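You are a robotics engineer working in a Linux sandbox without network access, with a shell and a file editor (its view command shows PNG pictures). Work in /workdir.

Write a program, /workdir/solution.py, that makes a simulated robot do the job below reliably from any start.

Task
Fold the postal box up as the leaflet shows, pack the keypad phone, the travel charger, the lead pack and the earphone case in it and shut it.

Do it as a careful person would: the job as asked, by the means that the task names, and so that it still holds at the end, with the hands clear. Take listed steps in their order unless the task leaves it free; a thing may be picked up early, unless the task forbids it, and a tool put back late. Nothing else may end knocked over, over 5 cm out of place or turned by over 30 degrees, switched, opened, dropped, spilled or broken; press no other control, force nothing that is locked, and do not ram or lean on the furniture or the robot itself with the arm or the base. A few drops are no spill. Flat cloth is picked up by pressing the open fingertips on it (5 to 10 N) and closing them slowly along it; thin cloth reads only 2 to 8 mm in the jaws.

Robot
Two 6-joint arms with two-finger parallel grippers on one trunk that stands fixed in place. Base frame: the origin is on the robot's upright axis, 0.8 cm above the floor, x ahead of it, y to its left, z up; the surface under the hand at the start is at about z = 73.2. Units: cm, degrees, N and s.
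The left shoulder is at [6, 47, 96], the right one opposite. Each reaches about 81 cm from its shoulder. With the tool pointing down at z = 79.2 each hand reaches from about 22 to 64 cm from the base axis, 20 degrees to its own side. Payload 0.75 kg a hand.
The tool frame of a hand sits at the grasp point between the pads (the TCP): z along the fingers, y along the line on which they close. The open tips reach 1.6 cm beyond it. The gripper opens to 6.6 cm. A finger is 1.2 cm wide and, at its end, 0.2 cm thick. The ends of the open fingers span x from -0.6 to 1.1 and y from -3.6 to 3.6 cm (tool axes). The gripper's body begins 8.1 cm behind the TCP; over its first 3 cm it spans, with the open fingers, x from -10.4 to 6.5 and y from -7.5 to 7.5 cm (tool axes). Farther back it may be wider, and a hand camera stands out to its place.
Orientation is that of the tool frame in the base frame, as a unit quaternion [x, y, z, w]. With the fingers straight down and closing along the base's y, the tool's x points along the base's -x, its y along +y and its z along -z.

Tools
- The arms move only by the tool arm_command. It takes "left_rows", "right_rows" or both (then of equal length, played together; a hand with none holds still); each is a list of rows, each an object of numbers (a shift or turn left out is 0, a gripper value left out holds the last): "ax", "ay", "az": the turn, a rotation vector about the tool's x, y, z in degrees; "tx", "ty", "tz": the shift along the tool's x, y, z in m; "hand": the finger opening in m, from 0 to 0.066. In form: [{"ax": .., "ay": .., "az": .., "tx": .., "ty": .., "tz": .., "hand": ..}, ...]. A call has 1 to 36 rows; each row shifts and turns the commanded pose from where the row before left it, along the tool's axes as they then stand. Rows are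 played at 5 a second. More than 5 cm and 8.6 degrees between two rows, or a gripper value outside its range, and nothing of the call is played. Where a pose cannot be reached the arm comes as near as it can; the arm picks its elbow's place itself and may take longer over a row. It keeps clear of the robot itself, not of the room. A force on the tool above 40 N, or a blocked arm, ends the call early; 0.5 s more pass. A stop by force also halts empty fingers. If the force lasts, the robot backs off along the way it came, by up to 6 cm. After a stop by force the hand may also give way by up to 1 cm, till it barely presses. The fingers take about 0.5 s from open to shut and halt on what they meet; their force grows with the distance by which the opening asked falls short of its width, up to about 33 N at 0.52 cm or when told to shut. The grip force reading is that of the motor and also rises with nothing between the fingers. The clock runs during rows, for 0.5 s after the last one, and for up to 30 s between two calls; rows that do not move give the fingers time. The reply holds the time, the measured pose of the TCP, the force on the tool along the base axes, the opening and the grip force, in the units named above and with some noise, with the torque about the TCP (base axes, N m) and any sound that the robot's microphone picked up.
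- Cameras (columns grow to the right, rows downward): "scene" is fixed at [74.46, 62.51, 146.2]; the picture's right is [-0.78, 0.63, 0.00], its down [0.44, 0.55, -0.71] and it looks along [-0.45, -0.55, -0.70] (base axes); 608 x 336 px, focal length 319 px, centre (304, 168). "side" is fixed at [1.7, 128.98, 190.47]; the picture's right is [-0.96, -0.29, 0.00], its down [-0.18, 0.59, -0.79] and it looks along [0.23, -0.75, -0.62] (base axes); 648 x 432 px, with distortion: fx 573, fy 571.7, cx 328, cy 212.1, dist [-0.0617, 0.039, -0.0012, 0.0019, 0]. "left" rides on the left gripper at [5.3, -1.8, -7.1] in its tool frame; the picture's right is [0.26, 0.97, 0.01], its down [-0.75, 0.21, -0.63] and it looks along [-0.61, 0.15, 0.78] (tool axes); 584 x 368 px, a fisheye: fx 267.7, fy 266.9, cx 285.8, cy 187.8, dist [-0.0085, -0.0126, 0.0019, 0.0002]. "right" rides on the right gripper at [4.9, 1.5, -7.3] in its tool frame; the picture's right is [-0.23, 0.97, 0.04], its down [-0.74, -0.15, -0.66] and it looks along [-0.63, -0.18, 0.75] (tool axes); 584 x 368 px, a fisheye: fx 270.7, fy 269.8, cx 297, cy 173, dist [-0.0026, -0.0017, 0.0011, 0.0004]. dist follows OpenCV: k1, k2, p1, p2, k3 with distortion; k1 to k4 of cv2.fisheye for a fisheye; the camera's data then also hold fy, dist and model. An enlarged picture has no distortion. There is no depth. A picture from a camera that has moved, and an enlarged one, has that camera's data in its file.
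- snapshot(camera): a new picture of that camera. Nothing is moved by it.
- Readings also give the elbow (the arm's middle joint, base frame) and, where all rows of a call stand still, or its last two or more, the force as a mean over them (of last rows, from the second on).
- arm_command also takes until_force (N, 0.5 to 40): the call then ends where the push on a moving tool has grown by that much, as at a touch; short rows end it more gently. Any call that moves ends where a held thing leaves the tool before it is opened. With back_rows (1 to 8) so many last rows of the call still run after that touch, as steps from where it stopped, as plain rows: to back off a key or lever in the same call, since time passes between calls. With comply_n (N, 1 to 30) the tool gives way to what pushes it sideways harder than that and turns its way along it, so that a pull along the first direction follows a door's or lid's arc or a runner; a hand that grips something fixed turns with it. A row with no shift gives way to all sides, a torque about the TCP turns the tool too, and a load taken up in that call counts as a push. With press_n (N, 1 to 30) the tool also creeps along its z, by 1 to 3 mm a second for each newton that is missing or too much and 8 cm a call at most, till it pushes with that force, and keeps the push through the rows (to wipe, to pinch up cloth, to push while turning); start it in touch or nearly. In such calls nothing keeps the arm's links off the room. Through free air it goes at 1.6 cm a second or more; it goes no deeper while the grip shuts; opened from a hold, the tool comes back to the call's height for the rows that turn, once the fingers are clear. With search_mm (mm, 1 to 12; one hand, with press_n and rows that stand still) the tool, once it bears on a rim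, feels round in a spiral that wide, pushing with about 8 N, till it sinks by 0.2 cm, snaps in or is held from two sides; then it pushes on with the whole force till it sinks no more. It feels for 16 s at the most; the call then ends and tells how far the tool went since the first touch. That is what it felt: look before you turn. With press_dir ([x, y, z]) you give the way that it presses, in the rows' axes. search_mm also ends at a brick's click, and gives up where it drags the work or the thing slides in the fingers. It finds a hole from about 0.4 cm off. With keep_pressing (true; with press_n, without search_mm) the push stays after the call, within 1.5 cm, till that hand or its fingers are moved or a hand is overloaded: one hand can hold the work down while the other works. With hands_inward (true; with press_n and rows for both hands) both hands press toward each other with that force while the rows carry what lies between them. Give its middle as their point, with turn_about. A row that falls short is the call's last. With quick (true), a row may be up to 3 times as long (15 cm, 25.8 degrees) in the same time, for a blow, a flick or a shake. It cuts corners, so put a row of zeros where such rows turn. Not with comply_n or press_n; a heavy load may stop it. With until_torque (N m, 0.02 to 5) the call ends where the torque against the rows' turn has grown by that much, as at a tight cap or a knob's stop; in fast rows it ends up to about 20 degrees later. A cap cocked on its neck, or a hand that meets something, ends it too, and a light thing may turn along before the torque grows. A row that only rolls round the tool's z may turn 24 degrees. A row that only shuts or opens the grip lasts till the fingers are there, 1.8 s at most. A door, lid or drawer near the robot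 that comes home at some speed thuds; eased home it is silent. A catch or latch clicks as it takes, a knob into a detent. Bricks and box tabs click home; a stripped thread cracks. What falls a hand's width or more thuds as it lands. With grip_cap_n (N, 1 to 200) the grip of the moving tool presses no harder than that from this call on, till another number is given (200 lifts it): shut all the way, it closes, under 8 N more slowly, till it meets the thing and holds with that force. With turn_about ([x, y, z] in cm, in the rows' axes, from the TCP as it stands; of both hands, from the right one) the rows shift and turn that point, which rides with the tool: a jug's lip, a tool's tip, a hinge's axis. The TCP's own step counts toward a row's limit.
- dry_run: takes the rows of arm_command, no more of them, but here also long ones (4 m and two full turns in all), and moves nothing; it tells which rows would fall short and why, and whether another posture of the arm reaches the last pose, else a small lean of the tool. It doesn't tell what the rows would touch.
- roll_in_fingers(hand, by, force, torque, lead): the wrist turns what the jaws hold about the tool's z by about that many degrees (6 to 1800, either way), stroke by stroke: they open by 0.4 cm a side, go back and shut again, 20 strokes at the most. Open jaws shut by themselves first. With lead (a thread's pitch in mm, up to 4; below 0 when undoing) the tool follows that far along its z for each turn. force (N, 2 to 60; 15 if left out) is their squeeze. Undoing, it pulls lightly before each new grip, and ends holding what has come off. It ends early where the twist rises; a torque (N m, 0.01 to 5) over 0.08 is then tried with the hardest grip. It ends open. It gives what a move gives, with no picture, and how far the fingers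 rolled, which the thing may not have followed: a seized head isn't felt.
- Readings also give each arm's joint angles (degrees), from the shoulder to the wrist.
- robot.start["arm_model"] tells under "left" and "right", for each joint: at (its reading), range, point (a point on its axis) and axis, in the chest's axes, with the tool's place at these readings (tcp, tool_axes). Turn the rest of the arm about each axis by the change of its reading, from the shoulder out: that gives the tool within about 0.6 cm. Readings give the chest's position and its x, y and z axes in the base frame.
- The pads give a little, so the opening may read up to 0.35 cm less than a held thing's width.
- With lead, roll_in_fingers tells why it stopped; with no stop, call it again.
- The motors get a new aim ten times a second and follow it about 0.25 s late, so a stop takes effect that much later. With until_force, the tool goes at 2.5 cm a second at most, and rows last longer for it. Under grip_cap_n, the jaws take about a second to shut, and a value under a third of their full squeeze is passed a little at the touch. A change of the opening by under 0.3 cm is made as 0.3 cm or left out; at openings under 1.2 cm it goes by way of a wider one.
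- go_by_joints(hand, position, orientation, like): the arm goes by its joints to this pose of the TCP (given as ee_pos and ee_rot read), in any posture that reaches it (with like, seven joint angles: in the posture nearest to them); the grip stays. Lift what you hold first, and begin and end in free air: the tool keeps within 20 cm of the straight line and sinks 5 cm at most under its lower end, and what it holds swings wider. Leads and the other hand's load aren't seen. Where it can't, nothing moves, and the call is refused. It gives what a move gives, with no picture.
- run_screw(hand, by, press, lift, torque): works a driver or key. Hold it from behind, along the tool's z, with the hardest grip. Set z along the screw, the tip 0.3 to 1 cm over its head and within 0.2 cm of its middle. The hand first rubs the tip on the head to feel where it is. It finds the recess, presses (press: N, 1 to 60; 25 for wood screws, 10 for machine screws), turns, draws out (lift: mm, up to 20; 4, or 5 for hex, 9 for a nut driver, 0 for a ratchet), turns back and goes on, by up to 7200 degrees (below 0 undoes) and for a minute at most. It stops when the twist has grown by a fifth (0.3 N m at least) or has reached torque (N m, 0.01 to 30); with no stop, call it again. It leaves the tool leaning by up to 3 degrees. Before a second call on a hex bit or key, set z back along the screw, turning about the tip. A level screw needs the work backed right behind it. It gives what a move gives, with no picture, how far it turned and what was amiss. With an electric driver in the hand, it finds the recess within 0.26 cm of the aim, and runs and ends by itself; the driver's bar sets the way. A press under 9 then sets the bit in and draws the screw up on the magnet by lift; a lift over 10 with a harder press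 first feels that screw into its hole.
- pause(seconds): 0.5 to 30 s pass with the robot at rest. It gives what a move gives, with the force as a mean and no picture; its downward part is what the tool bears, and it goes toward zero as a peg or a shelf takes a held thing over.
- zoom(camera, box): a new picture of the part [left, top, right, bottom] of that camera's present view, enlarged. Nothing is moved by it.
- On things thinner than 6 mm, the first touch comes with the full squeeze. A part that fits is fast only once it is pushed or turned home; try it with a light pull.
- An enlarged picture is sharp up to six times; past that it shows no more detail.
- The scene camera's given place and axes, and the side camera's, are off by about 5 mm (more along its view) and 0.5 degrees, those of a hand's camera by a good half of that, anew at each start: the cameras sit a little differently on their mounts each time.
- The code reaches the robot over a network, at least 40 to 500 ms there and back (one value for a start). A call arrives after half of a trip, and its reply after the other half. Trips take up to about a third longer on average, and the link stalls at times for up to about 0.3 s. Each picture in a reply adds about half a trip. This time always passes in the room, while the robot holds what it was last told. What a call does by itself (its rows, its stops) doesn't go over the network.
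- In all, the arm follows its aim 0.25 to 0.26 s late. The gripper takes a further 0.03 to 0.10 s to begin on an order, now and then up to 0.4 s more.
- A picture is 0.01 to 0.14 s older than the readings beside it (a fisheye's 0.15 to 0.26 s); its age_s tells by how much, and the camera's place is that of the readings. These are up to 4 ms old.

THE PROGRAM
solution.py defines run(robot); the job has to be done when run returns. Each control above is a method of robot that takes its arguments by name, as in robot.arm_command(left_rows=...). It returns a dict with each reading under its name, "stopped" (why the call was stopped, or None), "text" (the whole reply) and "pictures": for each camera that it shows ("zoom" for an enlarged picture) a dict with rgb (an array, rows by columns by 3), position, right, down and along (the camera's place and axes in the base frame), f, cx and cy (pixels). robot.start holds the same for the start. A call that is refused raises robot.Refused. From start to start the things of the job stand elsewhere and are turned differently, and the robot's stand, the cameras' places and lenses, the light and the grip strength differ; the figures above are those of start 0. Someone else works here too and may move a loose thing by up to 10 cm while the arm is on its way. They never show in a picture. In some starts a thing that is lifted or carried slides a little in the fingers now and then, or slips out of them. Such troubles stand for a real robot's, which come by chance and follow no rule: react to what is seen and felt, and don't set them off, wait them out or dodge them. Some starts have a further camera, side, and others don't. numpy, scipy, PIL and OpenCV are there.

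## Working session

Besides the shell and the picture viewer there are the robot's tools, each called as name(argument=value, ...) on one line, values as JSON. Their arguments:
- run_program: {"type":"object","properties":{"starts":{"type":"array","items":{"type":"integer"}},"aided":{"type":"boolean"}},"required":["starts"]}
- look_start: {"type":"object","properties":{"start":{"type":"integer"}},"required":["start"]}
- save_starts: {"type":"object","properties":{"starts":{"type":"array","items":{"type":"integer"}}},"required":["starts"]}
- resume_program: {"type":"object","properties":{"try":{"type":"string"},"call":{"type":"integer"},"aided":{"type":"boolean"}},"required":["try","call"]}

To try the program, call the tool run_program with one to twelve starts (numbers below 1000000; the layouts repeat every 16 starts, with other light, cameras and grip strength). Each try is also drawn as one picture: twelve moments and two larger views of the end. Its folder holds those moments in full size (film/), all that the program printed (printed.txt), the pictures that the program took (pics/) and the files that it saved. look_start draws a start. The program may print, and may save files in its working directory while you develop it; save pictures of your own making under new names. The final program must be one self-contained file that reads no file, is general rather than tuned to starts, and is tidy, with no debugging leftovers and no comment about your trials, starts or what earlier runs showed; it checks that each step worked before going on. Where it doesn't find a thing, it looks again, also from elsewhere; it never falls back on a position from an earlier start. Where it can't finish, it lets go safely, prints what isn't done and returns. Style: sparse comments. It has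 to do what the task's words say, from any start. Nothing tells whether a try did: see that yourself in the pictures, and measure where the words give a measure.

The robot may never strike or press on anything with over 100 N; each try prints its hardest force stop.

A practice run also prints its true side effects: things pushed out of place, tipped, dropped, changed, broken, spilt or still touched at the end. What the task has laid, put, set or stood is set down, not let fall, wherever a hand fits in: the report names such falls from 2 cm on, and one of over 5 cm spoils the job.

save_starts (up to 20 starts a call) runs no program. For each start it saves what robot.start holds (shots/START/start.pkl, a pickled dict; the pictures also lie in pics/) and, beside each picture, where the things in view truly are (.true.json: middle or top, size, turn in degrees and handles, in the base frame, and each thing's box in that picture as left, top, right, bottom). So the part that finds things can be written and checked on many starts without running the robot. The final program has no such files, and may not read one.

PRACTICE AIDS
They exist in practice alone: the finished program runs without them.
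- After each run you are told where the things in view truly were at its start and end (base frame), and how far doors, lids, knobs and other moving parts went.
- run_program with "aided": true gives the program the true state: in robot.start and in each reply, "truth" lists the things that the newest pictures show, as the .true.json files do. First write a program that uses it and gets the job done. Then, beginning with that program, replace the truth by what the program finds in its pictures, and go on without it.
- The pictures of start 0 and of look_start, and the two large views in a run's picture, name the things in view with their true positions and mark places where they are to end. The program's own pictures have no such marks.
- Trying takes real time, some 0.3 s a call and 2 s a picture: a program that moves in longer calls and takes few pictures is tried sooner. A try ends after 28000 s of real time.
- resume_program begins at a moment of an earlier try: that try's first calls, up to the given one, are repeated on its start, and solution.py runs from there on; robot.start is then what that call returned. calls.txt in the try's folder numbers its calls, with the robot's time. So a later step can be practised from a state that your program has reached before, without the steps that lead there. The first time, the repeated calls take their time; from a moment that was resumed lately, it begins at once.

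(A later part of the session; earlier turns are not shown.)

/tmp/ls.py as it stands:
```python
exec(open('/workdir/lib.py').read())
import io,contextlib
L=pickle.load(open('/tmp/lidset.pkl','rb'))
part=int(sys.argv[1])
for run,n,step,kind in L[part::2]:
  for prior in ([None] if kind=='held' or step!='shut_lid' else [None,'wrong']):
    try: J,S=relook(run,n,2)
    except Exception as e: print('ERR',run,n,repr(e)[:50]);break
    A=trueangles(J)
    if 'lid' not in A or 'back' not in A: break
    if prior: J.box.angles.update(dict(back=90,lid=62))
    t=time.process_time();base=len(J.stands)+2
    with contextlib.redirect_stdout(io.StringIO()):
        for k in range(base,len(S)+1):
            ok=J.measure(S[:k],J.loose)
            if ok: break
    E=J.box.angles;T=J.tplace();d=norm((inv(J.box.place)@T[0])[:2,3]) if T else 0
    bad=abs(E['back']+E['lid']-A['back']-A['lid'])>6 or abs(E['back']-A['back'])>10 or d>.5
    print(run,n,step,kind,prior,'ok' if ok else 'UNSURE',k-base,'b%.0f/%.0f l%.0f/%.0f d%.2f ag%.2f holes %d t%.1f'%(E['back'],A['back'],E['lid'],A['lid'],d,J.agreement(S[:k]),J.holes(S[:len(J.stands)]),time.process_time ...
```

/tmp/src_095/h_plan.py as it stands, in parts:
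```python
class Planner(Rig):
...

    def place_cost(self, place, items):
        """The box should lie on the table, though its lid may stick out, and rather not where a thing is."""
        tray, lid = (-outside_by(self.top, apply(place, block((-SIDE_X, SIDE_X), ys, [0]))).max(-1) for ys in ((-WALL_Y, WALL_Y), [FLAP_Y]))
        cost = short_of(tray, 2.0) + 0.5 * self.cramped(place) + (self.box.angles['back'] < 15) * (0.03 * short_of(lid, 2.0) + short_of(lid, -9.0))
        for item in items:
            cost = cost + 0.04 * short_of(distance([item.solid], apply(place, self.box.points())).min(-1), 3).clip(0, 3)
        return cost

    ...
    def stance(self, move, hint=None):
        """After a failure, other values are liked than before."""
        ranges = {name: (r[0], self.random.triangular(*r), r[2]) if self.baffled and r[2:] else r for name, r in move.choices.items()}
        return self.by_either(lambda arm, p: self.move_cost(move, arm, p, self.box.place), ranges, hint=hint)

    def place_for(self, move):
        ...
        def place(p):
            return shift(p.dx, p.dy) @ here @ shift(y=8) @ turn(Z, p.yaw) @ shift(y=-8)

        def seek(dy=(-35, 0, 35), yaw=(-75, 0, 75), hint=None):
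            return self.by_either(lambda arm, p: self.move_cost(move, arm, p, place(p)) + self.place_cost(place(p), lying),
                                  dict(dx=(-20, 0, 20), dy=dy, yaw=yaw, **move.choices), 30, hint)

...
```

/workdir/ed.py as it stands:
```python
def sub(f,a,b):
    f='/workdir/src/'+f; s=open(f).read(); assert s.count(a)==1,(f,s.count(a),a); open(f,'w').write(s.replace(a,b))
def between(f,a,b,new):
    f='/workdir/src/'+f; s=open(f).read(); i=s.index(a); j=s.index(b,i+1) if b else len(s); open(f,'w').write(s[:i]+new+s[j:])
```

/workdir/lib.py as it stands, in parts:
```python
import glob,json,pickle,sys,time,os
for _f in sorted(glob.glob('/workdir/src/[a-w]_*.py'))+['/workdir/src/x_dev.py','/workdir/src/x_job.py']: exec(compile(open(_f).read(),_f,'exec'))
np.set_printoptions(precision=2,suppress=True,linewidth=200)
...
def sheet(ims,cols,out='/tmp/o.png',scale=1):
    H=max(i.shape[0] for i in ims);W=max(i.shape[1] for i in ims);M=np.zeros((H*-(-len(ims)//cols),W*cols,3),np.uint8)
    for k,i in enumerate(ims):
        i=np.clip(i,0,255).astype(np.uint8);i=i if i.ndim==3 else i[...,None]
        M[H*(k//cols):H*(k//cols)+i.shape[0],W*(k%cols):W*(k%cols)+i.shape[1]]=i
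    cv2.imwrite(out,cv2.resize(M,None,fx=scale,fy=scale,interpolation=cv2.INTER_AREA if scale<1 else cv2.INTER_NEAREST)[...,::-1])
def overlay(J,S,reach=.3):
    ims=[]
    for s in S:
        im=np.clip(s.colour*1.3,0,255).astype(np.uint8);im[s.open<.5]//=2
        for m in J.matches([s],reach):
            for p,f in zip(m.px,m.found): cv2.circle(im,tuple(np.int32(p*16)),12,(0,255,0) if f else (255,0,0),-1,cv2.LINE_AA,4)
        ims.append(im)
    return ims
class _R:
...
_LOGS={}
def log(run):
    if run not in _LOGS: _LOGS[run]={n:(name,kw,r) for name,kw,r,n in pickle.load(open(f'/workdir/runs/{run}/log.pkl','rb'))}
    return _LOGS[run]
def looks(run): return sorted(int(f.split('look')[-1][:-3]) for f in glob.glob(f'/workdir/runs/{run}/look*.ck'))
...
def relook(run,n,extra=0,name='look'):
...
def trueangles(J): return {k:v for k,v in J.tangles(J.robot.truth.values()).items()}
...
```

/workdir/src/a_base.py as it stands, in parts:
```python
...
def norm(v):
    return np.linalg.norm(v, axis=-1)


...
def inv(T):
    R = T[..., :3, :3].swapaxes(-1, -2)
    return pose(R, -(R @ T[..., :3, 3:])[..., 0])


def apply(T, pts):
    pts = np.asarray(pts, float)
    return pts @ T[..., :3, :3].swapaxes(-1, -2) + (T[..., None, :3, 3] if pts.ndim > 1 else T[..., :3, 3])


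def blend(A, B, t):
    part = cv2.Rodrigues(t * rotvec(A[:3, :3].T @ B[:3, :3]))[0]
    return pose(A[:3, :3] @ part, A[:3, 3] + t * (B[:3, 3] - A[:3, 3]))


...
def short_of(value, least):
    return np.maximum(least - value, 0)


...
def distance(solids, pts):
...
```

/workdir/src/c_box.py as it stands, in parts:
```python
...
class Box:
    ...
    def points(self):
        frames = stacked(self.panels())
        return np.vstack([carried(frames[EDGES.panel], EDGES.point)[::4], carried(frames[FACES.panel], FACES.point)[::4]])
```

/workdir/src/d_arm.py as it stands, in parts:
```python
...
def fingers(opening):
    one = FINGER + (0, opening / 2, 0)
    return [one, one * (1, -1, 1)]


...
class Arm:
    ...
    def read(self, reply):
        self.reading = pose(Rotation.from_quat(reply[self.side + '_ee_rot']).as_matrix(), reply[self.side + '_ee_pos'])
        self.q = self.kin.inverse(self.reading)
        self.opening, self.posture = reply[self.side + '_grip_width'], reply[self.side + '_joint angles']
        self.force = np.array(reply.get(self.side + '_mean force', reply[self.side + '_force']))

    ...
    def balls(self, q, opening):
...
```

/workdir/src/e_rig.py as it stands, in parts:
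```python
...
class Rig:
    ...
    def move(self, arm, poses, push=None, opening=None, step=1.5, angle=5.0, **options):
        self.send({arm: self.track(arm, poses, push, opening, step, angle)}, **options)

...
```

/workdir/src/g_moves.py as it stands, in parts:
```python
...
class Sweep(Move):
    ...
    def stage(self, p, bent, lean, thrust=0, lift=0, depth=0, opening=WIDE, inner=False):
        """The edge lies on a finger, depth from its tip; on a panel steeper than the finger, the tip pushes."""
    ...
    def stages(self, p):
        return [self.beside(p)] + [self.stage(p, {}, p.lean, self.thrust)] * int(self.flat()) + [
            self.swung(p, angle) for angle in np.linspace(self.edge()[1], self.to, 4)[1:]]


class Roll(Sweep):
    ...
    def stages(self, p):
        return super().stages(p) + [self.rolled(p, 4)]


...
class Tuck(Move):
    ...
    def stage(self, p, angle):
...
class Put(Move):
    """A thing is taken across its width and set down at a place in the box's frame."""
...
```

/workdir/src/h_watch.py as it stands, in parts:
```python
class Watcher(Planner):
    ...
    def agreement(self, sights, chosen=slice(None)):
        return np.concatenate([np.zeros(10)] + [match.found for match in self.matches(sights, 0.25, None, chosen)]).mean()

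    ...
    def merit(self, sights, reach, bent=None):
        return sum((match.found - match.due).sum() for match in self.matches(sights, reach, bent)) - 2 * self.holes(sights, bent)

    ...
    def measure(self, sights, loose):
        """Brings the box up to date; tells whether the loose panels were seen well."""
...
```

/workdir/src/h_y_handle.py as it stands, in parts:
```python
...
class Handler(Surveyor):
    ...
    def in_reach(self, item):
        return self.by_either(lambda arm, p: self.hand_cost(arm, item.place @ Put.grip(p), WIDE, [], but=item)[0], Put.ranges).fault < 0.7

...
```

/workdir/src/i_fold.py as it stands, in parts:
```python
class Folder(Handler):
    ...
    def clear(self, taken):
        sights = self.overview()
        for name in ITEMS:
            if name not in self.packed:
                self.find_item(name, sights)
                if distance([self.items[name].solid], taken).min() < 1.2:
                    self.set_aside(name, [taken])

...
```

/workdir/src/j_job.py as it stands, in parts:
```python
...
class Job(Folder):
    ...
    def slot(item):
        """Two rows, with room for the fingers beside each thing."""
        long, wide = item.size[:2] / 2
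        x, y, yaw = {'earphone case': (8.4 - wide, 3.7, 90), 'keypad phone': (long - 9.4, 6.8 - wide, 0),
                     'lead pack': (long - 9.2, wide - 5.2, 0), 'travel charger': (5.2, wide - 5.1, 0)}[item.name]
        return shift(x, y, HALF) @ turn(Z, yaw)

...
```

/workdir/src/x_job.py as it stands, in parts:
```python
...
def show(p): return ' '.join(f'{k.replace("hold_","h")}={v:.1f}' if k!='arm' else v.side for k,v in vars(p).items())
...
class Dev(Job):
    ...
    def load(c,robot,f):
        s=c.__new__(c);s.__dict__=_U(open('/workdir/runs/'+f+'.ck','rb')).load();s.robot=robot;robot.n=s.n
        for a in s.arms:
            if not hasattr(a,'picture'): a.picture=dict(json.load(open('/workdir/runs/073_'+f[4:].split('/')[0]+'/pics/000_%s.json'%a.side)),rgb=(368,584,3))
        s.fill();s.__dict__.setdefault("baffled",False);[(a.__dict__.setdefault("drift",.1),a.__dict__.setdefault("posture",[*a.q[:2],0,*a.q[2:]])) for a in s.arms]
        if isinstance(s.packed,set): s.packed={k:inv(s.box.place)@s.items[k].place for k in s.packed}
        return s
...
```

```bash
cd /workdir && cat > /tmp/t.py <<'EOF'
exec(open('/workdir/lib.py').read())
import re
R=[]
for f in sorted(glob.glob('/workdir/runs/*/log.pkl')):
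    run=f.split('/')[-2]
    if int(run[:3])<95: continue
    T=open(f'/workdir/runs/{run}/dev.txt').read()
    cks=[(int(m[1]),m[2]) for m in re.finditer(r'CK (\d+) (.*) t=',T)]
    if not cks: continue
    r=_R();J=Dev.load(r,f'{run}/{cks[0][0]}');L=log(run)
    for (a,name),(b,_) in zip(cks,cks[1:]+[(99999,'')]):
        best=(99,)
        for n in L:
            if a<n<=b and L[n][0]=='arm_command':
                B=[]
                for arm in J.arms: arm.read(L[n][2]);B.append(arm.balls(arm.q,arm.opening))
                D=norm(B[0][0][:,None]-B[1][0][None])-B[0][1][:,None]-B[1][1]
                best=min(best,(round(float(D.min()),1),run,n,name,tuple(map(int,np.unravel_index(D.argmin(),D.shape)))))
        R.append(best)
    _LOGS.clear()
R.sort();print(len(R))
for r in R[:40]: print(r)
print(np.percentile([r[0] for r in R],(5,10,25,50)))
EOF
python3 /tmp/t.py; cat /tmp/ls?.txt | wc -l; grep -h 'BAD\|UNSURE\|ERR\|Error' /tmp/ls?.txt
```

```text
518
(-1.2, '102_start173', 209, 'Sweep side+ 171', (10, 11))
(-1.2, '102_start173', 735, 'Sweep flap 122', (6, 2))
(-1.1, '106_start1209', 781, 'Sweep flap 122', (13, 2))
(-1.0, '102_start173', 430, 'Roll front 163', (10, 11))
(-0.8, '102_start168', 657, 'Sweep wing- 172', (11, 6))
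(-0.8, '102_start174', 243, 'Tuck front ear- 169', (10, 11))
(-0.7, '102_start172', 234, 'Sweep side+ 173', (10, 13))
(-0.7, '106_start1200', 787, 'Sweep flap 122', (5, 13))
(-0.7, '106_start1209', 168, 'Sweep side+ 171', (13, 11))
(-0.7, '110_start704004', 837, 'Sweep flap 122', (13, 2))
(-0.6, '097_start165', 658, 'Sweep wing- 172', (11, 6))
(-0.5, '106_start1217', 118, 'Sweep side+ 171', (11, 6))
(-0.4, '097_start162', 187, 'Sweep side- 171', (5, 6))
(-0.4, '102_start171', 487, 'Roll front 163', (6, 11))
(-0.2, '097_start162', 735, 'Sweep flap 122', (13, 10))
(-0.2, '102_start174', 696, 'Sweep wing- 172', (10, 5))
(-0.2, '102_start175', 138, 'Sweep side+ 171', (11, 6))
(0.0, '102_start169', 575, 'Sweep wing- 172', (5, 6))
(-0.0, '106_start1212', 202, 'Sweep side+ 171', (6, 6))
(0.0, '106_start1217', 173, 'Sweep side- 171', (2, 6))
(-0.0, '110_start512002', 1118, 'Shut back 152', (13, 1))
(0.0, '110_start608003', 321, 'Tuck front ear+ 169', (13, 11))
(0.1, '097_start164', 204, 'Sweep side+ 171', (6, 11))
(0.2, '097_start160', 171, 'Sweep side- 171', (10, 11))
(0.2, '102_start168', 149, 'Sweep side+ 171', (6, 6))
(0.2, '102_start168', 579, 'Roll front 163', (6, 6))
(0.3, '097_start160', 758, 'Sweep flap 122', (5, 10))
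(0.3, '102_start169', 209, 'Sweep side+ 171', (10, 10))
(0.3, '102_start175', 645, 'Sweep wing+ 172', (10, 10))
(0.4, '110_start896007', 805, 'Sweep flap 122', (5, 10))
(0.5, '102_start172', 845, 'Sweep flap 122', (6, 2))
(0.6, '097_start162', 699, 'Sweep wing+ 172', (10, 13))
(0.6, '097_start163', 742, 'Sweep flap 122', (13, 5))
(0.6, '102_start174', 531, 'Sweep wing+ 172', (10, 11))
(0.6, '102_start175', 708, 'Sweep flap 122', (10, 11))
(0.7, '097_start161', 161, 'Sweep side- 171', (2, 13))
(0.7, '102_start174', 564, 'Sweep wing+ 174', (6, 11))
(0.7, '102_start174', 666, 'Sweep wing+ 180', (10, 11))
(0.8, '097_start163', 207, 'Sweep side+ 171', (13, 6))
(0.8, '097_start165', 333, 'Tuck front ear+ 169', (11, 10))
[0.29 1.   1.6  2.3 ]
57
087_start105 1153 shut_lid full None UNSURE 2 b32/30 l15/7 d0.07 ag0.81 holes 0 t19.9 sh [2, 6] BAD
087_start105 1153 shut_lid full wrong UNSURE 2 b32/30 l15/7 d0.07 ag0.82 holes 0 t18.6 sh [2, 6] BAD
087_start105 1191 shut_lid full None ok 0 b30/26 l22/26 d0.72 ag0.63 holes 0 t14.0 sh [6, 10] BAD
```

```bash
cd /workdir && cat > /tmp/t.py <<'EOF'
exec(open('/workdir/lib.py').read())
ims=[]
for run,n in (('087_start105',1153),('087_start105',1191)):
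    J,S=relook(run,n,0);J.measure(S,J.loose);print({k:round(v) for k,v in trueangles(J).items()});ims+=overlay(J,S)
sheet(ims,4,scale=.75)
EOF
python3 /tmp/t.py
```

```text
  look 1157 [39.1  2.3] -170.0 d0.14 ag0.93 UNSURE back=41/36! lid=3/9! rim=84/80! inner=95/99!
{'side+': 89, 'rim': 80, 'inner': 99, 'front': 90, 'back ear+': 90, 'back': 36, 'wing+': 93, 'side-': 90, 'back ear-': 87, 'lid': 9}
  look 1195 [39.8 -8. ] -170.0 d0.72 ag0.63  back=30/26 lid=22/26 flap=76/62! rim=84/80!
{'flap': 62, 'lid': 26, 'wing-': 92, 'wing+': 91, 'back': 26, 'back ear-': 87, 'back ear+': 89, 'side-': 90, 'side+': 89, 'rim': 80}
```

View /tmp/o.png

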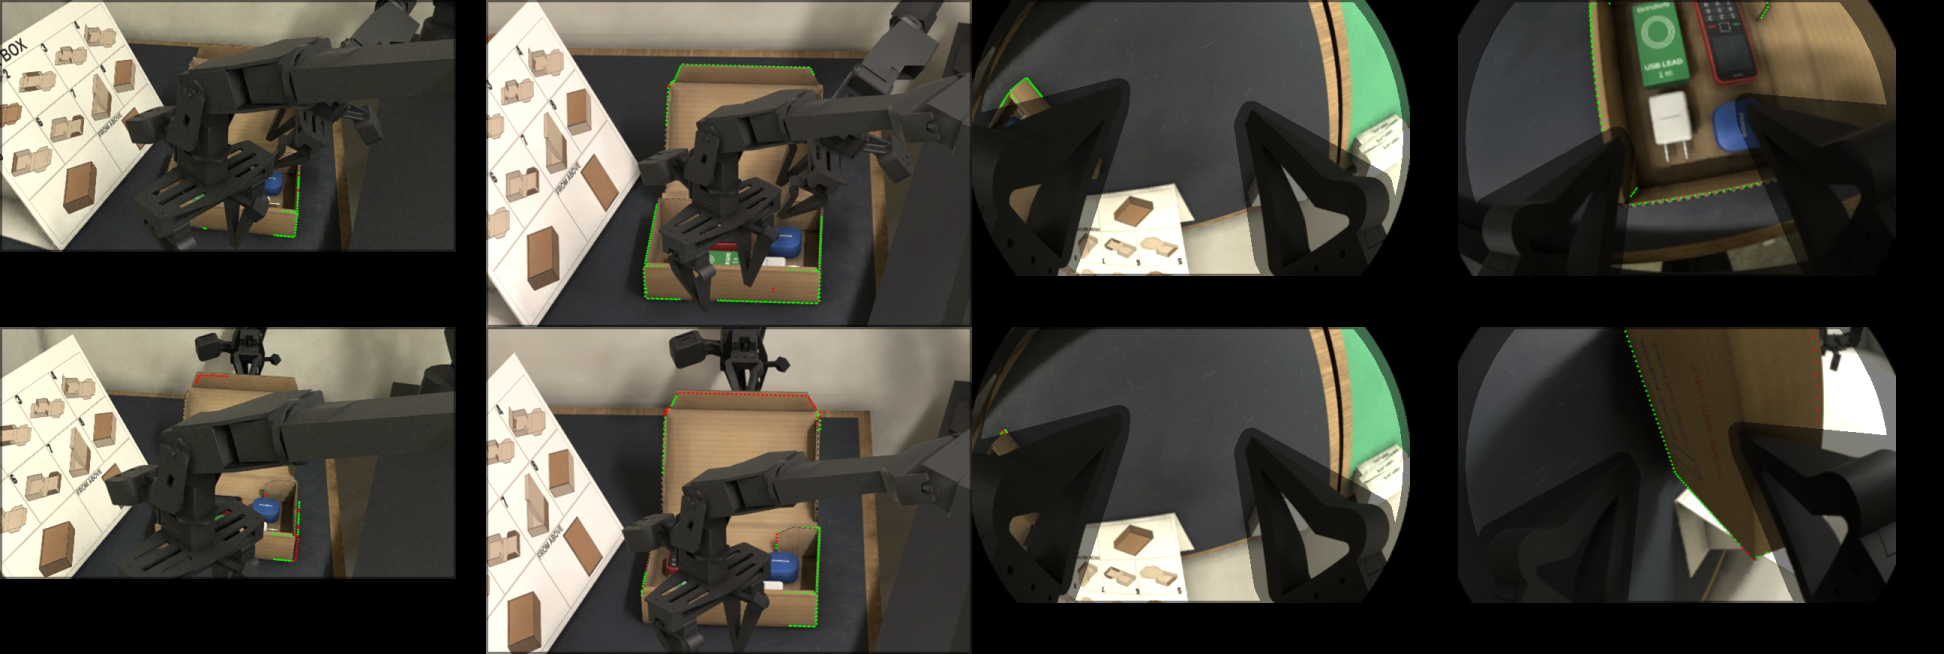

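```bash
cd /workdir && cat > /tmp/e.py <<'EOF'
exec(open('/workdir/ed.py').read())
sub('h_plan.py',"def place_cost(self, place, items):","def place_cost(self, place, items, wanted):")
sub('h_plan.py',"and rather not where a thing is.","and rather not over a thing.")
sub('h_plan.py',"""            cost = cost + 0.04 * short_of(distance([item.solid], apply(place, self.box.points())).min(-1), 3).clip(0, 3)
""","""            near = short_of(distance([item.solid], apply(place, self.box.points() * (1, 1, 0))).min(-1), 3).clip(0, 3)
            cost = cost + (0.3 if wanted and item.name == wanted.name else 0.04) * near
""")
sub('h_plan.py',"self.place_cost(place(p), lying)","self.place_cost(place(p), lying, move.item)")
EOF
python3 /tmp/e.py; cat > /tmp/t.py <<'EOF'
exec(open('/workdir/lib.py').read())
for n,name in ((917,'keypad phone'),(1048,'travel charger'),(1148,'travel charger'),(1241,'travel charger')):
    r=_R();J=Dev.load(r,'110_start896007/%d'%n);r.truth={}
    it=J.items[name];m=Put(it,J.slot(it));print(show(J.stance(m)),J.in_reach(it))
    for k in range(2):
        T,p=J.place_for(m)
        tips = [apply(T @ stage.pose, np.vstack(fingers(stage.opening))[::8]) for stage in m.stages(p)]
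        taken=np.vstack(tips + [apply(blend(J.box.place, T, t), J.box.points()) for t in (0.3, 0.65, 1)])
        c=J.items['travel charger']
        print('   ',apply(inv(T),c.place[:3,3]),distance([c.solid],taken).min())
EOF
python3 /tmp/t.py
```

```text
along=-0.5 pitch=-36.0 skew=-0.9 lean=-1.0 spin=0.0 flip=0.0 fault=7.8 score=8.1 left True
 place [ 40.1 -17.2] -2.0 -> [38.5 -9.5] -17.0 fault 0.1
    [ 7.77 30.82 -0.14] 7.1724167
 place [ 40.1 -17.2] -2.0 -> [38.4 -6.9] -10.0 fault 0.1
    [11.96 27.16 -0.14] 4.8078384
along=0.0 pitch=-24.0 skew=-0.1 lean=-0.1 spin=0.0 flip=0.0 fault=2.1 score=2.2 left True
 place [42.3 -1.7] -47.0 -> [39.1  0.9] -101.0 fault 0.0
    [-19.87  12.43  -0.14] 2.330161
 place [42.3 -1.7] -47.0 -> [38.7  0.1] -97.0 fault 0.0
    [-19.84  14.03  -0.14] 2.4083214
along=-0.6 pitch=-28.4 skew=0.3 lean=-0.1 spin=0.0 flip=0.0 fault=2.1 score=2.1 left True
 place [42.3 -1.6] -48.0 -> [42.9  0.6] -118.0 fault 0.0
    [-21.09   2.84  -0.14] 2.167862
 place [42.3 -1.6] -48.0 -> [37.6 -0.3] -99.0 fault 0.0
    [-20.86  14.49  -0.14] 2.9618568
along=-0.2 pitch=-21.5 skew=-0.3 lean=-0.8 spin=0.0 flip=0.0 fault=2.1 score=2.2 left True
 place [42.3 -1.5] -47.0 -> [38.  -0.4] -106.0 fault 0.0
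    [-22.39  11.61  -0.14] 3.1887283
 place [42.3 -1.5] -47.0 -> [43.7  1.8] -105.0 fault 0.0
    [-18.67   6.86  -0.14] 2.3383522
```

```bash
sleep 570; cat /tmp/ls?.txt | wc -l; grep -h 'BAD\|UNSURE\|ERR\|Error' /tmp/ls?.txt
```

```text
285
087_start105 1153 shut_lid full None UNSURE 2 b32/30 l15/7 d0.07 ag0.81 holes 0 t19.9 sh [2, 6] BAD
087_start105 1153 shut_lid full wrong UNSURE 2 b32/30 l15/7 d0.07 ag0.82 holes 0 t18.6 sh [2, 6] BAD
087_start105 1191 shut_lid full None ok 0 b30/26 l22/26 d0.72 ag0.63 holes 0 t14.0 sh [6, 10] BAD
087_start105 1191 shut_lid full wrong ok 0 b31/26 l21/26 d0.86 ag0.65 holes 0 t13.6 sh [7, 10] BAD
087_start105 1329 shut_lid full None UNSURE 0 b3/2 l12/14 d0.19 ag0.65 holes 0 t14.9 sh [0, 1] 
087_start105 1329 shut_lid full wrong UNSURE 0 b10/2 l4/14 d0.23 ag0.63 holes 0 t15.8 sh [0, 1] 
089_start111 819 raise_back_wall full None UNSURE 5 b45/35 l-4/10 d0.19 ag0.89 holes 0 t39.9 sh [0] BAD
093_start131 927 shut_lid full None ok 0 b88/88 l87/95 d0.13 ag0.86 holes 0 t3.5 sh [2] BAD
093_start131 927 shut_lid full wrong ok 0 b88/88 l87/95 d0.13 ag0.85 holes 0 t3.5 sh [2] BAD
093_start132 1259 shut_lid full None ok 0 b89/88 l82/94 d0.04 ag0.83 holes 4 t5.2 sh [0, 4] BAD
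093_start132 1259 shut_lid full wrong ok 0 b88/88 l82/94 d0.05 ag0.80 holes 5 t5.1 sh [0, 4] BAD
093_start132 1313 shut_lid full None ok 0 b85/87 l80/92 d0.13 ag0.84 holes 7 t5.1 sh [0, 5] BAD
093_start132 1313 shut_lid full wrong ok 0 b85/87 l80/92 d0.12 ag0.84 holes 7 t5.1 sh [0, 5] BAD
093_start138 833 raise_back_wall full None UNSURE 0 b56/39 l-13/-0 d2.96 ag0.48 holes 0 t15.1 sh [0, 0] BAD
093_start138 1099 shut_lid full wrong ok 0 b103/88 l76/94 d0.23 ag0.86 holes 8 t4.9 sh [1, 4] BAD
094_start148 1558 shut_lid full None ok 0 b87/87 l78/92 d0.20 ag0.78 holes 2 t5.0 sh [0, 5] BAD
094_start148 1558 shut_lid full wrong ok 0 b88/87 l78/92 d0.21 ag0.78 holes 2 t5.0 sh [0, 5] BAD
097_start162 1127 shut_lid full None ok 0 b88/88 l84/95 d0.09 ag0.83 holes 4 t5.1 sh [3, 5] BAD
097_start162 1127 shut_lid full wrong ok 0 b88/88 l77/95 d0.09 ag0.77 holes 5 t5.6 sh [3, 5] BAD
097_start164 1077 shut_lid full None ok 0 b90/87 l75/93 d0.24 ag0.75 holes 4 t15.7 sh [1, 4] BAD
097_start164 1077 shut_lid full wrong ok 0 b90/87 l75/93 d0.24 ag0.79 holes 3 t15.6 sh [1, 3] BAD
102_start175 1037 shut_lid full None ok 0 b99/88 l79/95 d0.18 ag0.89 holes 0 t3.3 sh [1] BAD
102_start175 1037 shut_lid full wrong ok 0 b99/88 l79/95 d0.18 ag0.89 holes 0 t3.4 sh [1] BAD
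106_start1212 1190 shut_lid full None ok 0 b88/88 l88/95 d0.16 ag0.88 holes 5 t4.7 sh [0, 3] BAD
106_start1212 1190 shut_lid full wrong ok 0 b88/88 l88/95 d0.16 ag0.89 holes 5 t4.8 sh [0, 3] BAD
087_start105 1202 shut_lid full None UNSURE 1 b29/29 l25/26 d0.19 ag0.67 holes 0 t30.0 sh [5, 8] 
087_start105 1202 shut_lid full wrong ok 0 b36/29 l19/26 d1.01 ag0.62 holes 0 t13.3 sh [6, 10] BAD
087_start105 1305 shut_lid full None UNSURE 0 b10/2 l4/15 d0.23 ag0.74 holes 0 t15.2 sh [4, 5] 
087_start105 1305 shut_lid full wrong UNSURE 0 b10/2 l5/15 d0.22 ag0.74 holes 0 t15.1 sh [4, 5] 
087_start105 1340 shut_lid full None UNSURE 0 b10/9 l17/19 d0.02 ag0.64 holes 0 t15.1 sh [15, 21] 
089_start108 990 shut_lid full wrong ok 0 b88/88 l105/93 d0.16 ag0.83 holes 0 t4.2 sh [0] BAD
089_start111 1171 shut_lid full None UNSURE 0 b45/51 l77/67 d0.21 ag0.67 holes 0 t12.4 sh [17] 
089_start111 1171 shut_lid full wrong UNSURE 0 b45/51 l77/67 d0.21 ag0.67 holes 0 t12.1 sh [17] 
089_start114 974 shut_lid full None UNSURE 0 b90/36 l29/90 d5.38 ag0.45 holes 6 t12.5 sh [9] BAD
089_start114 974 shut_lid full wrong UNSURE 0 b90/36 l29/90 d5.38 ag0.45 holes 6 t12.7 sh [9] BAD
093_start131 1062 shut_lid held None ok 0 b90/90 l83/92 d0.17 ag0.70 holes 0 t0.2 sh [2] BAD
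093_start132 1285 shut_lid held None ok 0 b90/90 l82/92 d0.20 ag0.80 holes 1 t0.3 sh [1, 3] BAD
093_start132 1339 shut_lid held None ok 0 b90/90 l80/88 d0.18 ag0.81 holes 2 t0.2 sh [0, 3] BAD
093_start132 1400 shut_lid full None UNSURE 0 b93/88 l86/94 d0.68 ag0.28 holes 1 t15.3 sh [0, 5] BAD
093_start132 1400 shut_lid full wrong UNSURE 0 b79/88 l53/94 d0.86 ag0.31 holes 9 t15.3 sh [0, 3] BAD
093_start137 1094 raise_back_wall full None UNSURE 0 b5/37 l44/-0 d2.49 ag0.50 holes 0 t11.7 sh [0] BAD
ERR 094_start155 607 FileNotFoundError(2, 'No such file or directory')
094_start157 790 raise_back_wall full None UNSURE 0 b56/40 l-7/2 d2.08 ag0.42 holes 0 t12.3 sh [0] BAD
094_start157 1379 shut_lid full wrong ok 0 b89/88 l56/94 d0.16 ag0.81 holes 0 t3.2 sh [2] BAD
097_start161 1071 shut_lid full None ok 0 b89/88 l83/94 d0.20 ag0.82 holes 2 t3.5 sh [1] BAD
097_start161 1071 shut_lid full wrong ok 0 b89/88 l83/94 d0.20 ag0.81 holes 2 t3.4 sh [1] BAD
097_start165 1050 shut_lid full None ok 0 b88/88 l77/94 d0.28 ag0.68 holes 3 t13.7 sh [1, 4] BAD
097_start165 1050 shut_lid full wrong ok 0 b88/88 l77/94 d0.28 ag0.68 holes 3 t14.0 sh [1, 4] BAD
102_start174 1043 shut_lid full None ok 0 b88/88 l102/94 d0.09 ag0.90 holes 0 t3.0 sh [1] BAD
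102_start174 1043 shut_lid full wrong ok 0 b88/88 l102/94 d0.09 ag0.89 holes 0 t3.0 sh [1] BAD
106_start1200 1115 shut_lid full None ok 0 b91/88 l84/94 d0.18 ag0.81 holes 0 t4.4 sh [0, 1] BAD
106_start1200 1115 shut_lid full wrong ok 0 b91/88 l84/94 d0.18 ag0.81 holes 0 t4.4 sh [0, 1] BAD
106_start1209 1068 shut_lid full None ok 1 b88/88 l100/94 d0.13 ag0.81 holes 1 t8.6 sh [1, 1] BAD
106_start1209 1068 shut_lid full wrong ok 1 b88/88 l100/94 d0.13 ag0.81 holes 1 t9.0 sh [1, 1] BAD
```

```bash
sleep 570; cat /tmp/ls?.txt | wc -l; grep -h 'BAD\|UNSURE\|ERR\|Error' /tmp/ls?.txt; pgrep -f ls.py
```

```text
295
Still running in the background as job /tmp/bash_jobs.1000/09a81e984089 (pid 23013).
```

```bash
cd /workdir; tail -7 /tmp/ls0.txt; tail -6 /tmp/ls1.txt; cat > /tmp/t.py <<'EOF'
import sys
exec(open('/workdir/lib.py').read().replace("glob.glob('/workdir/src/[a-w]","glob.glob('/workdir/%s/[a-w]"%sys.argv[1]))
ims=[]
for run,n in (('093_start138',833),('093_start137',1094),('094_start157',790),('089_start114',974),('093_start132',1400),('089_start111',1171)):
    J,S=relook(run,n,0);print(run,{k:round(J.box.angles[k]) for k in ('back','lid')},J.box.place[:2,3]);J.measure(S,J.loose);ims+=overlay(J,S)[:2]
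if sys.argv[1]=='src': sheet(ims,4,scale=.75)
EOF
python3 /tmp/t.py old/src_109 > /tmp/a.txt & python3 /tmp/t.py src; wait; cat /tmp/a.txt
```

```text
106_start1217 930 shut_lid full wrong ok 0 b89/88 l79/95 d0.10 ag0.83 holes 3 t4.4 sh [4, 5] BAD
110_start512002 1069 shut_lid held None ok 0 b90/91 l62/62 d0.09 ag0.89 holes 0 t0.2 sh [0, 0] 
110_start512002 1121 shut_lid full None ok 0 b88/88 l41/94 d0.05 ag0.76 holes 0 t190.7 sh [2, 1] BAD
110_start512002 1121 shut_lid full wrong ok 0 b95/88 l33/94 d0.06 ag0.76 holes 0 t5.6 sh [2, 1] BAD
110_start608003 1011 shut_lid held None ok 0 b90/90 l62/63 d0.13 ag0.66 holes 0 t0.3 sh [3, 2] 
110_start704004 887 raise_back_wall full None ok 0 b37/36 l0/1 d0.21 ag0.87 holes 0 t6.1 sh [0, 0] 
110_start704004 1120 shut_lid full None ok 0 b89/88 l89/94 d0.17 ag0.87 holes 6 t6.0 sh [3, 2] 
106_start1217 902 shut_lid held None ok 0 b90/90 l62/64 d0.08 ag0.67 holes 1 t0.2 sh [0, 1] 
110_start512002 837 raise_back_wall full None ok 1 b38/38 l0/1 d0.14 ag0.83 holes 0 t10.4 sh [0, 0] 
110_start608003 782 raise_back_wall full None ok 0 b37/36 l-1/1 d0.14 ag0.88 holes 0 t5.1 sh [0, 0] 
110_start608003 1039 shut_lid full None ok 0 b89/87 l91/93 d0.13 ag0.88 holes 3 t4.8 sh [1, 2] 
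110_start608003 1039 shut_lid full wrong ok 0 b89/87 l91/93 d0.13 ag0.88 holes 3 t4.8 sh [1, 2] 
110_start704004 1091 shut_lid held None ok 0 b90/90 l62/62 d0.15 ag0.77 holes 0 t0.3 sh [8, 0] 
093_start138 {'back': 13, 'lid': 1} [40.77  5.37]
  look 837 [39. 18.] -170.0 d2.96 ag0.48 UNSURE back=56/39! lid=-13/-0!
093_start137 {'back': 2, 'lid': 13} [37.95 13.81]
  look 1097 [39.  20.4] 173.0 d2.49 ag0.50 UNSURE back=5/37! lid=44/-0!
094_start157 {'back': 19, 'lid': -8} [43.93  6.8 ]
  look 793 [46.5 16.5] 173.0 d2.08 ag0.42 UNSURE back=56/40! lid=-7/2!
089_start114 {'back': 85, 'lid': 67} [38.08 -2.4 ]
  look 977 [28.2 10.4] -174.0 d5.38 ag0.45 UNSURE back=90/36! lid=29/90! flap=70/7! wing+=90/104! wing-=89/104! back ear+=88/150!
093_start132 {'back': 85, 'lid': 85} [31.79  7.41]
  look 1404 [36.2  9.1] -159.0 d0.68 ag0.28 UNSURE back=93/88! lid=86/94! back ear-=85/89! flap=70/85! rim=84/94! inner=95/85!
089_start111 {'back': 86, 'lid': 69} [39.62  6.95]
  look 1174 [45.7  7.3] 154.0 d0.21 ag0.67 UNSURE back=45/51! lid=77/67! flap=70/97! inner=95/99!
093_start138 {'back': 13, 'lid': 1} [40.77  5.37]
  look 837 [39.6 14.8] -171.0 d6.23 ag0.35 UNSURE back=17/39! lid=58/-0!
093_start137 {'back': 2, 'lid': 13} [37.95 13.81]
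  look 1097 [39.  20.4] 173.0 d2.49 ag0.51 UNSURE back=5/37! lid=44/-0!
094_start157 {'back': 19, 'lid': -8} [43.93  6.8 ]
  look 793 [46.4 13.8] 174.0 d4.74 ag0.31 UNSURE back=9/40! lid=59/2!
089_start114 {'back': 85, 'lid': 67} [38.08 -2.4 ]
  look 977 [37.9 -0.9] -170.0 d12.96 ag0.16 UNSURE back=100/36! lid=45/90! flap=70/7! wing+=90/104! wing-=89/104! back ear+=88/150!
093_start132 {'back': 85, 'lid': 85} [31.79  7.41]
  look 1404 [36.6  3.9] -168.0 d4.56 ag0.33 UNSURE back=81/88! lid=83/94! back ear-=85/89! flap=70/85! rim=84/94! inner=95/85!
089_start111 {'back': 86, 'lid': 69} [39.62  6.95]
  look 1174 [45.7  7.3] 154.0 d0.21 ag0.67 UNSURE back=45/51! lid=77/67! flap=70/97! inner=95/99!
```

View /tmp/o.png

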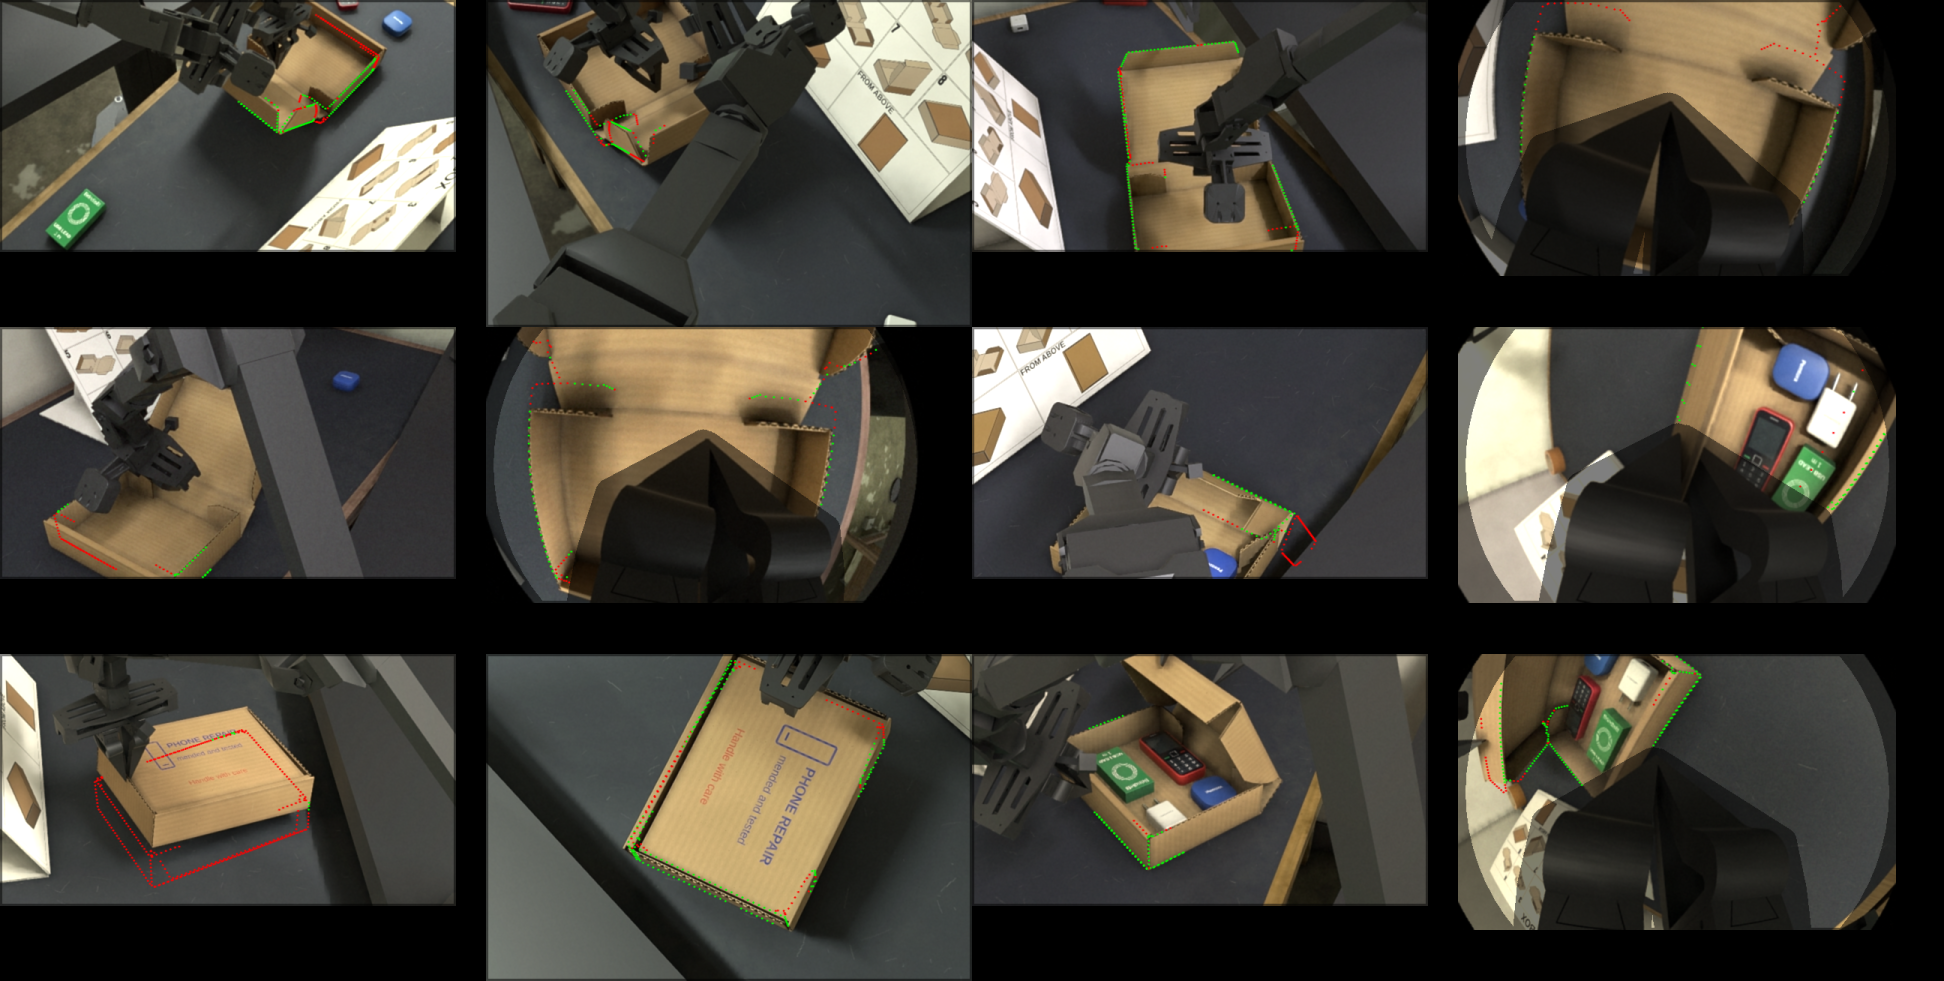

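```bash
cd /workdir; pgrep -af ls.py; free -m; pkill -f /tmp/ls.py; cat > /tmp/t.py <<'EOF'
exec(open('/workdir/lib.py').read())
ims=[];print(looks('110_start512002')[-8:])
for run,n in (('110_start512002',1097),('110_start512002',1121)):
    if n not in looks(run): n-=1
    J,S=relook(run,n,0);t=time.time();J.measure(S,J.loose);print(time.time()-t);ims+=overlay(J,S)
    print([round(J.merit([s],.3)) for s in S])
    J.box.angles.update(back=88,lid=92);print([round(J.merit([s],.3)) for s in S],J.agreement(S))
sheet(ims+overlay(J,S),4,scale=.75)
EOF
python3 /tmp/t.py; sed -n '/DONE pack/,$p' runs/110_start512002/dev.txt | cut -c1-200
```

```text
               total        used        free      shared  buff/cache   available
Mem:            3984         468        3251          13         560        3516
Swap:              0           0           0
[1016, 1026, 1040, 1047, 1069, 1096, 1104, 1121]
  look 1100 [32.9  0.3] -151.0 d0.05 ag0.74  back=94/88! lid=34/nan
13.790917158126831
[80, 19, 22, 30]
[69, 19, 15, 27] 0.7799043062200957
  look 1125 [33.   0.3] -152.0 d0.05 ag0.76  back=88/88 lid=41/nan flap=70/86!
4.872040510177612
[87, 18, 23, 30]
[70, 18, 17, 27] 0.7741176470588236
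DONE pack 1040 t=1836
  look 1044 [33.5 -0.7] -151.0 d0.12 ag0.90  back=35/36 lid=3/nan
CK 1044 Shut back 152 t=1836
 plan along=-0.0 pitch=0.6 lean=-62.0 spin=180.0 hpitch=-14.0 hspin=180.0 fault=0.0 score=0.0 right
  look 1051 [33.5 -0.7] -151.0 d0.13 ag0.90  
    . 1060 back 45/47 lid 3/2 flap 68 e [-0.3 -0.1  0.1] w 6.59 m0.0  box [-0.1 -0.  -0. ] 0 0 
    . 1061 back 64/65 lid 3/4 flap 68 e [-0.1 -0.   0. ] w 6.59 m-0.2  box [-0.1 -0.  -0. ] 0 0 
    . 1062 back 84/83 lid 3/6 flap 68 e [-0.1 -0.   0.3] w 6.59 m-0.2  box [-0.1 -0.  -0. ] 0 0 
    . 1063 back 90/90 lid 17/11 flap 68 e [-0.   0.2  0.1] w 6.59 m-0.2  box [-0.1 -0.5 -0. ] 0 0 
    . 1064 back 90/90 lid 37/38 flap 68 e [ 0.1 -0.6  0.2] w 6.59 m0.1  box [-0.  -0.7 -0. ] -1 0 
    . 1065 back 90/91 lid 57/54 flap 68 e [ 0.1 -0.5  0.1] w 6.59 m0.4  box [ 0.  -0.6 -0. ] -1 0 
    . 1066 back 90/91 lid 62/58 flap 68 e [ 0.2 -0.5  0.1] w 6.59 m0.5  box [ 0.  -0.6 -0. ] -1 0 
    . 1067 back 90/91 lid 62/61 flap 68 e [ 0.1  0.1 -0. ] w 6.59 m0.0  box [ 0.  -0.6 -0. ] -1 0 
  look 1073 [33.2 -0.3] -152.0 d0.09 ag0.89  back ear-=86/92! back ear+=87/92!
    . 1079 back 90/90 lid 68/69 flap 72/71 flap 71 e [ 0.1 -0.1 -0.2] w 5.18 m0.0  box [-0.  -0.3 -0. ] 0 0 
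    . 1080 back 90/90 lid 68/69 flap 90/94 flap 94 e [ 0.1 -0.1 -0.2] w 4.61 m0.0  box [-0.1 -0.5 -0. ] 0 0 
    . 1081 back 90/90 lid 68/69 flap 99/113 flap 113 e [ 0.   0.  -0.2] w 4.25 m0.0  box [-0.1 -0.7 -0. ] 0 0 
    . 1084 back 90/90 lid 80/82 flap 99/112 flap 112 e [0.  0.1 0. ] w 4.25 m0.0  box [-0.1 -0.7 -0. ] 0 0 
    . 1085 back 90/87 lid 83/86 flap 70/91 flap 91 e [-0.1 -0.1  0. ] w 4.25 m0.0  box [-0.1 -0.6 -0. ] 0 0 
    . 1086 back 90/87 lid 84/87 flap 40/91 flap 91 e [-0.  -0.2 -0. ] w 5.44 m0.0  box [-0.1 -0.6 -0. ] 0 0 
    . 1087 back 90/88 lid 88/91 flap 35/89 flap 89 e [-0.1 -0.2 -0.2] w 6.44 m0.0  box [-0.1 -0.6 -0. ] 0 0 
    . 1088 back 90/88 lid 91/94 flap 35/86 flap 86 e [-0.1 -0.3 -0.2] w 6.44 m0.0  box [-0.1 -0.6 -0. ] 0 0 
    . 1089 back 90/88 lid 89/94 flap 35/86 flap 86 e [-0.1 -0.2 -0.1] w 6.44 m0.0  box [-0.1 -0.6 -0. ] 0 0 
  look 1100 [32.9  0.3] -151.0 d0.05 ag0.74  back=97/88! lid=31/nan
CK 1100 Shut back 152 t=1928
 plan along=0.0 pitch=-0.4 lean=-62.0 spin=180.0 hpitch=-15.2 hspin=180.0 fault=0.0 score=0.0 right
  look 1108 [33.   0.2] -152.0 d0.10 ag0.49 UNSURE back=97/88! flap=70/86! lid=31/94!
  look 1111 [33.1  0.3] -152.0 d0.10 ag0.52 UNSURE flap=70/86! lid=31/94! back=97/88!
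  look 1114 [33.1  0.3] -152.0 d0.11 ag0.50 UNSURE flap=70/86! lid=31/94! back=97/88!
trying again: the box has moved
  look 1125 [32.9  0.2] -152.0 d0.10 ag0.81  back=89/88 lid=77/nan flap=70/86!
DONE shut_lid 1127 t=2022
```

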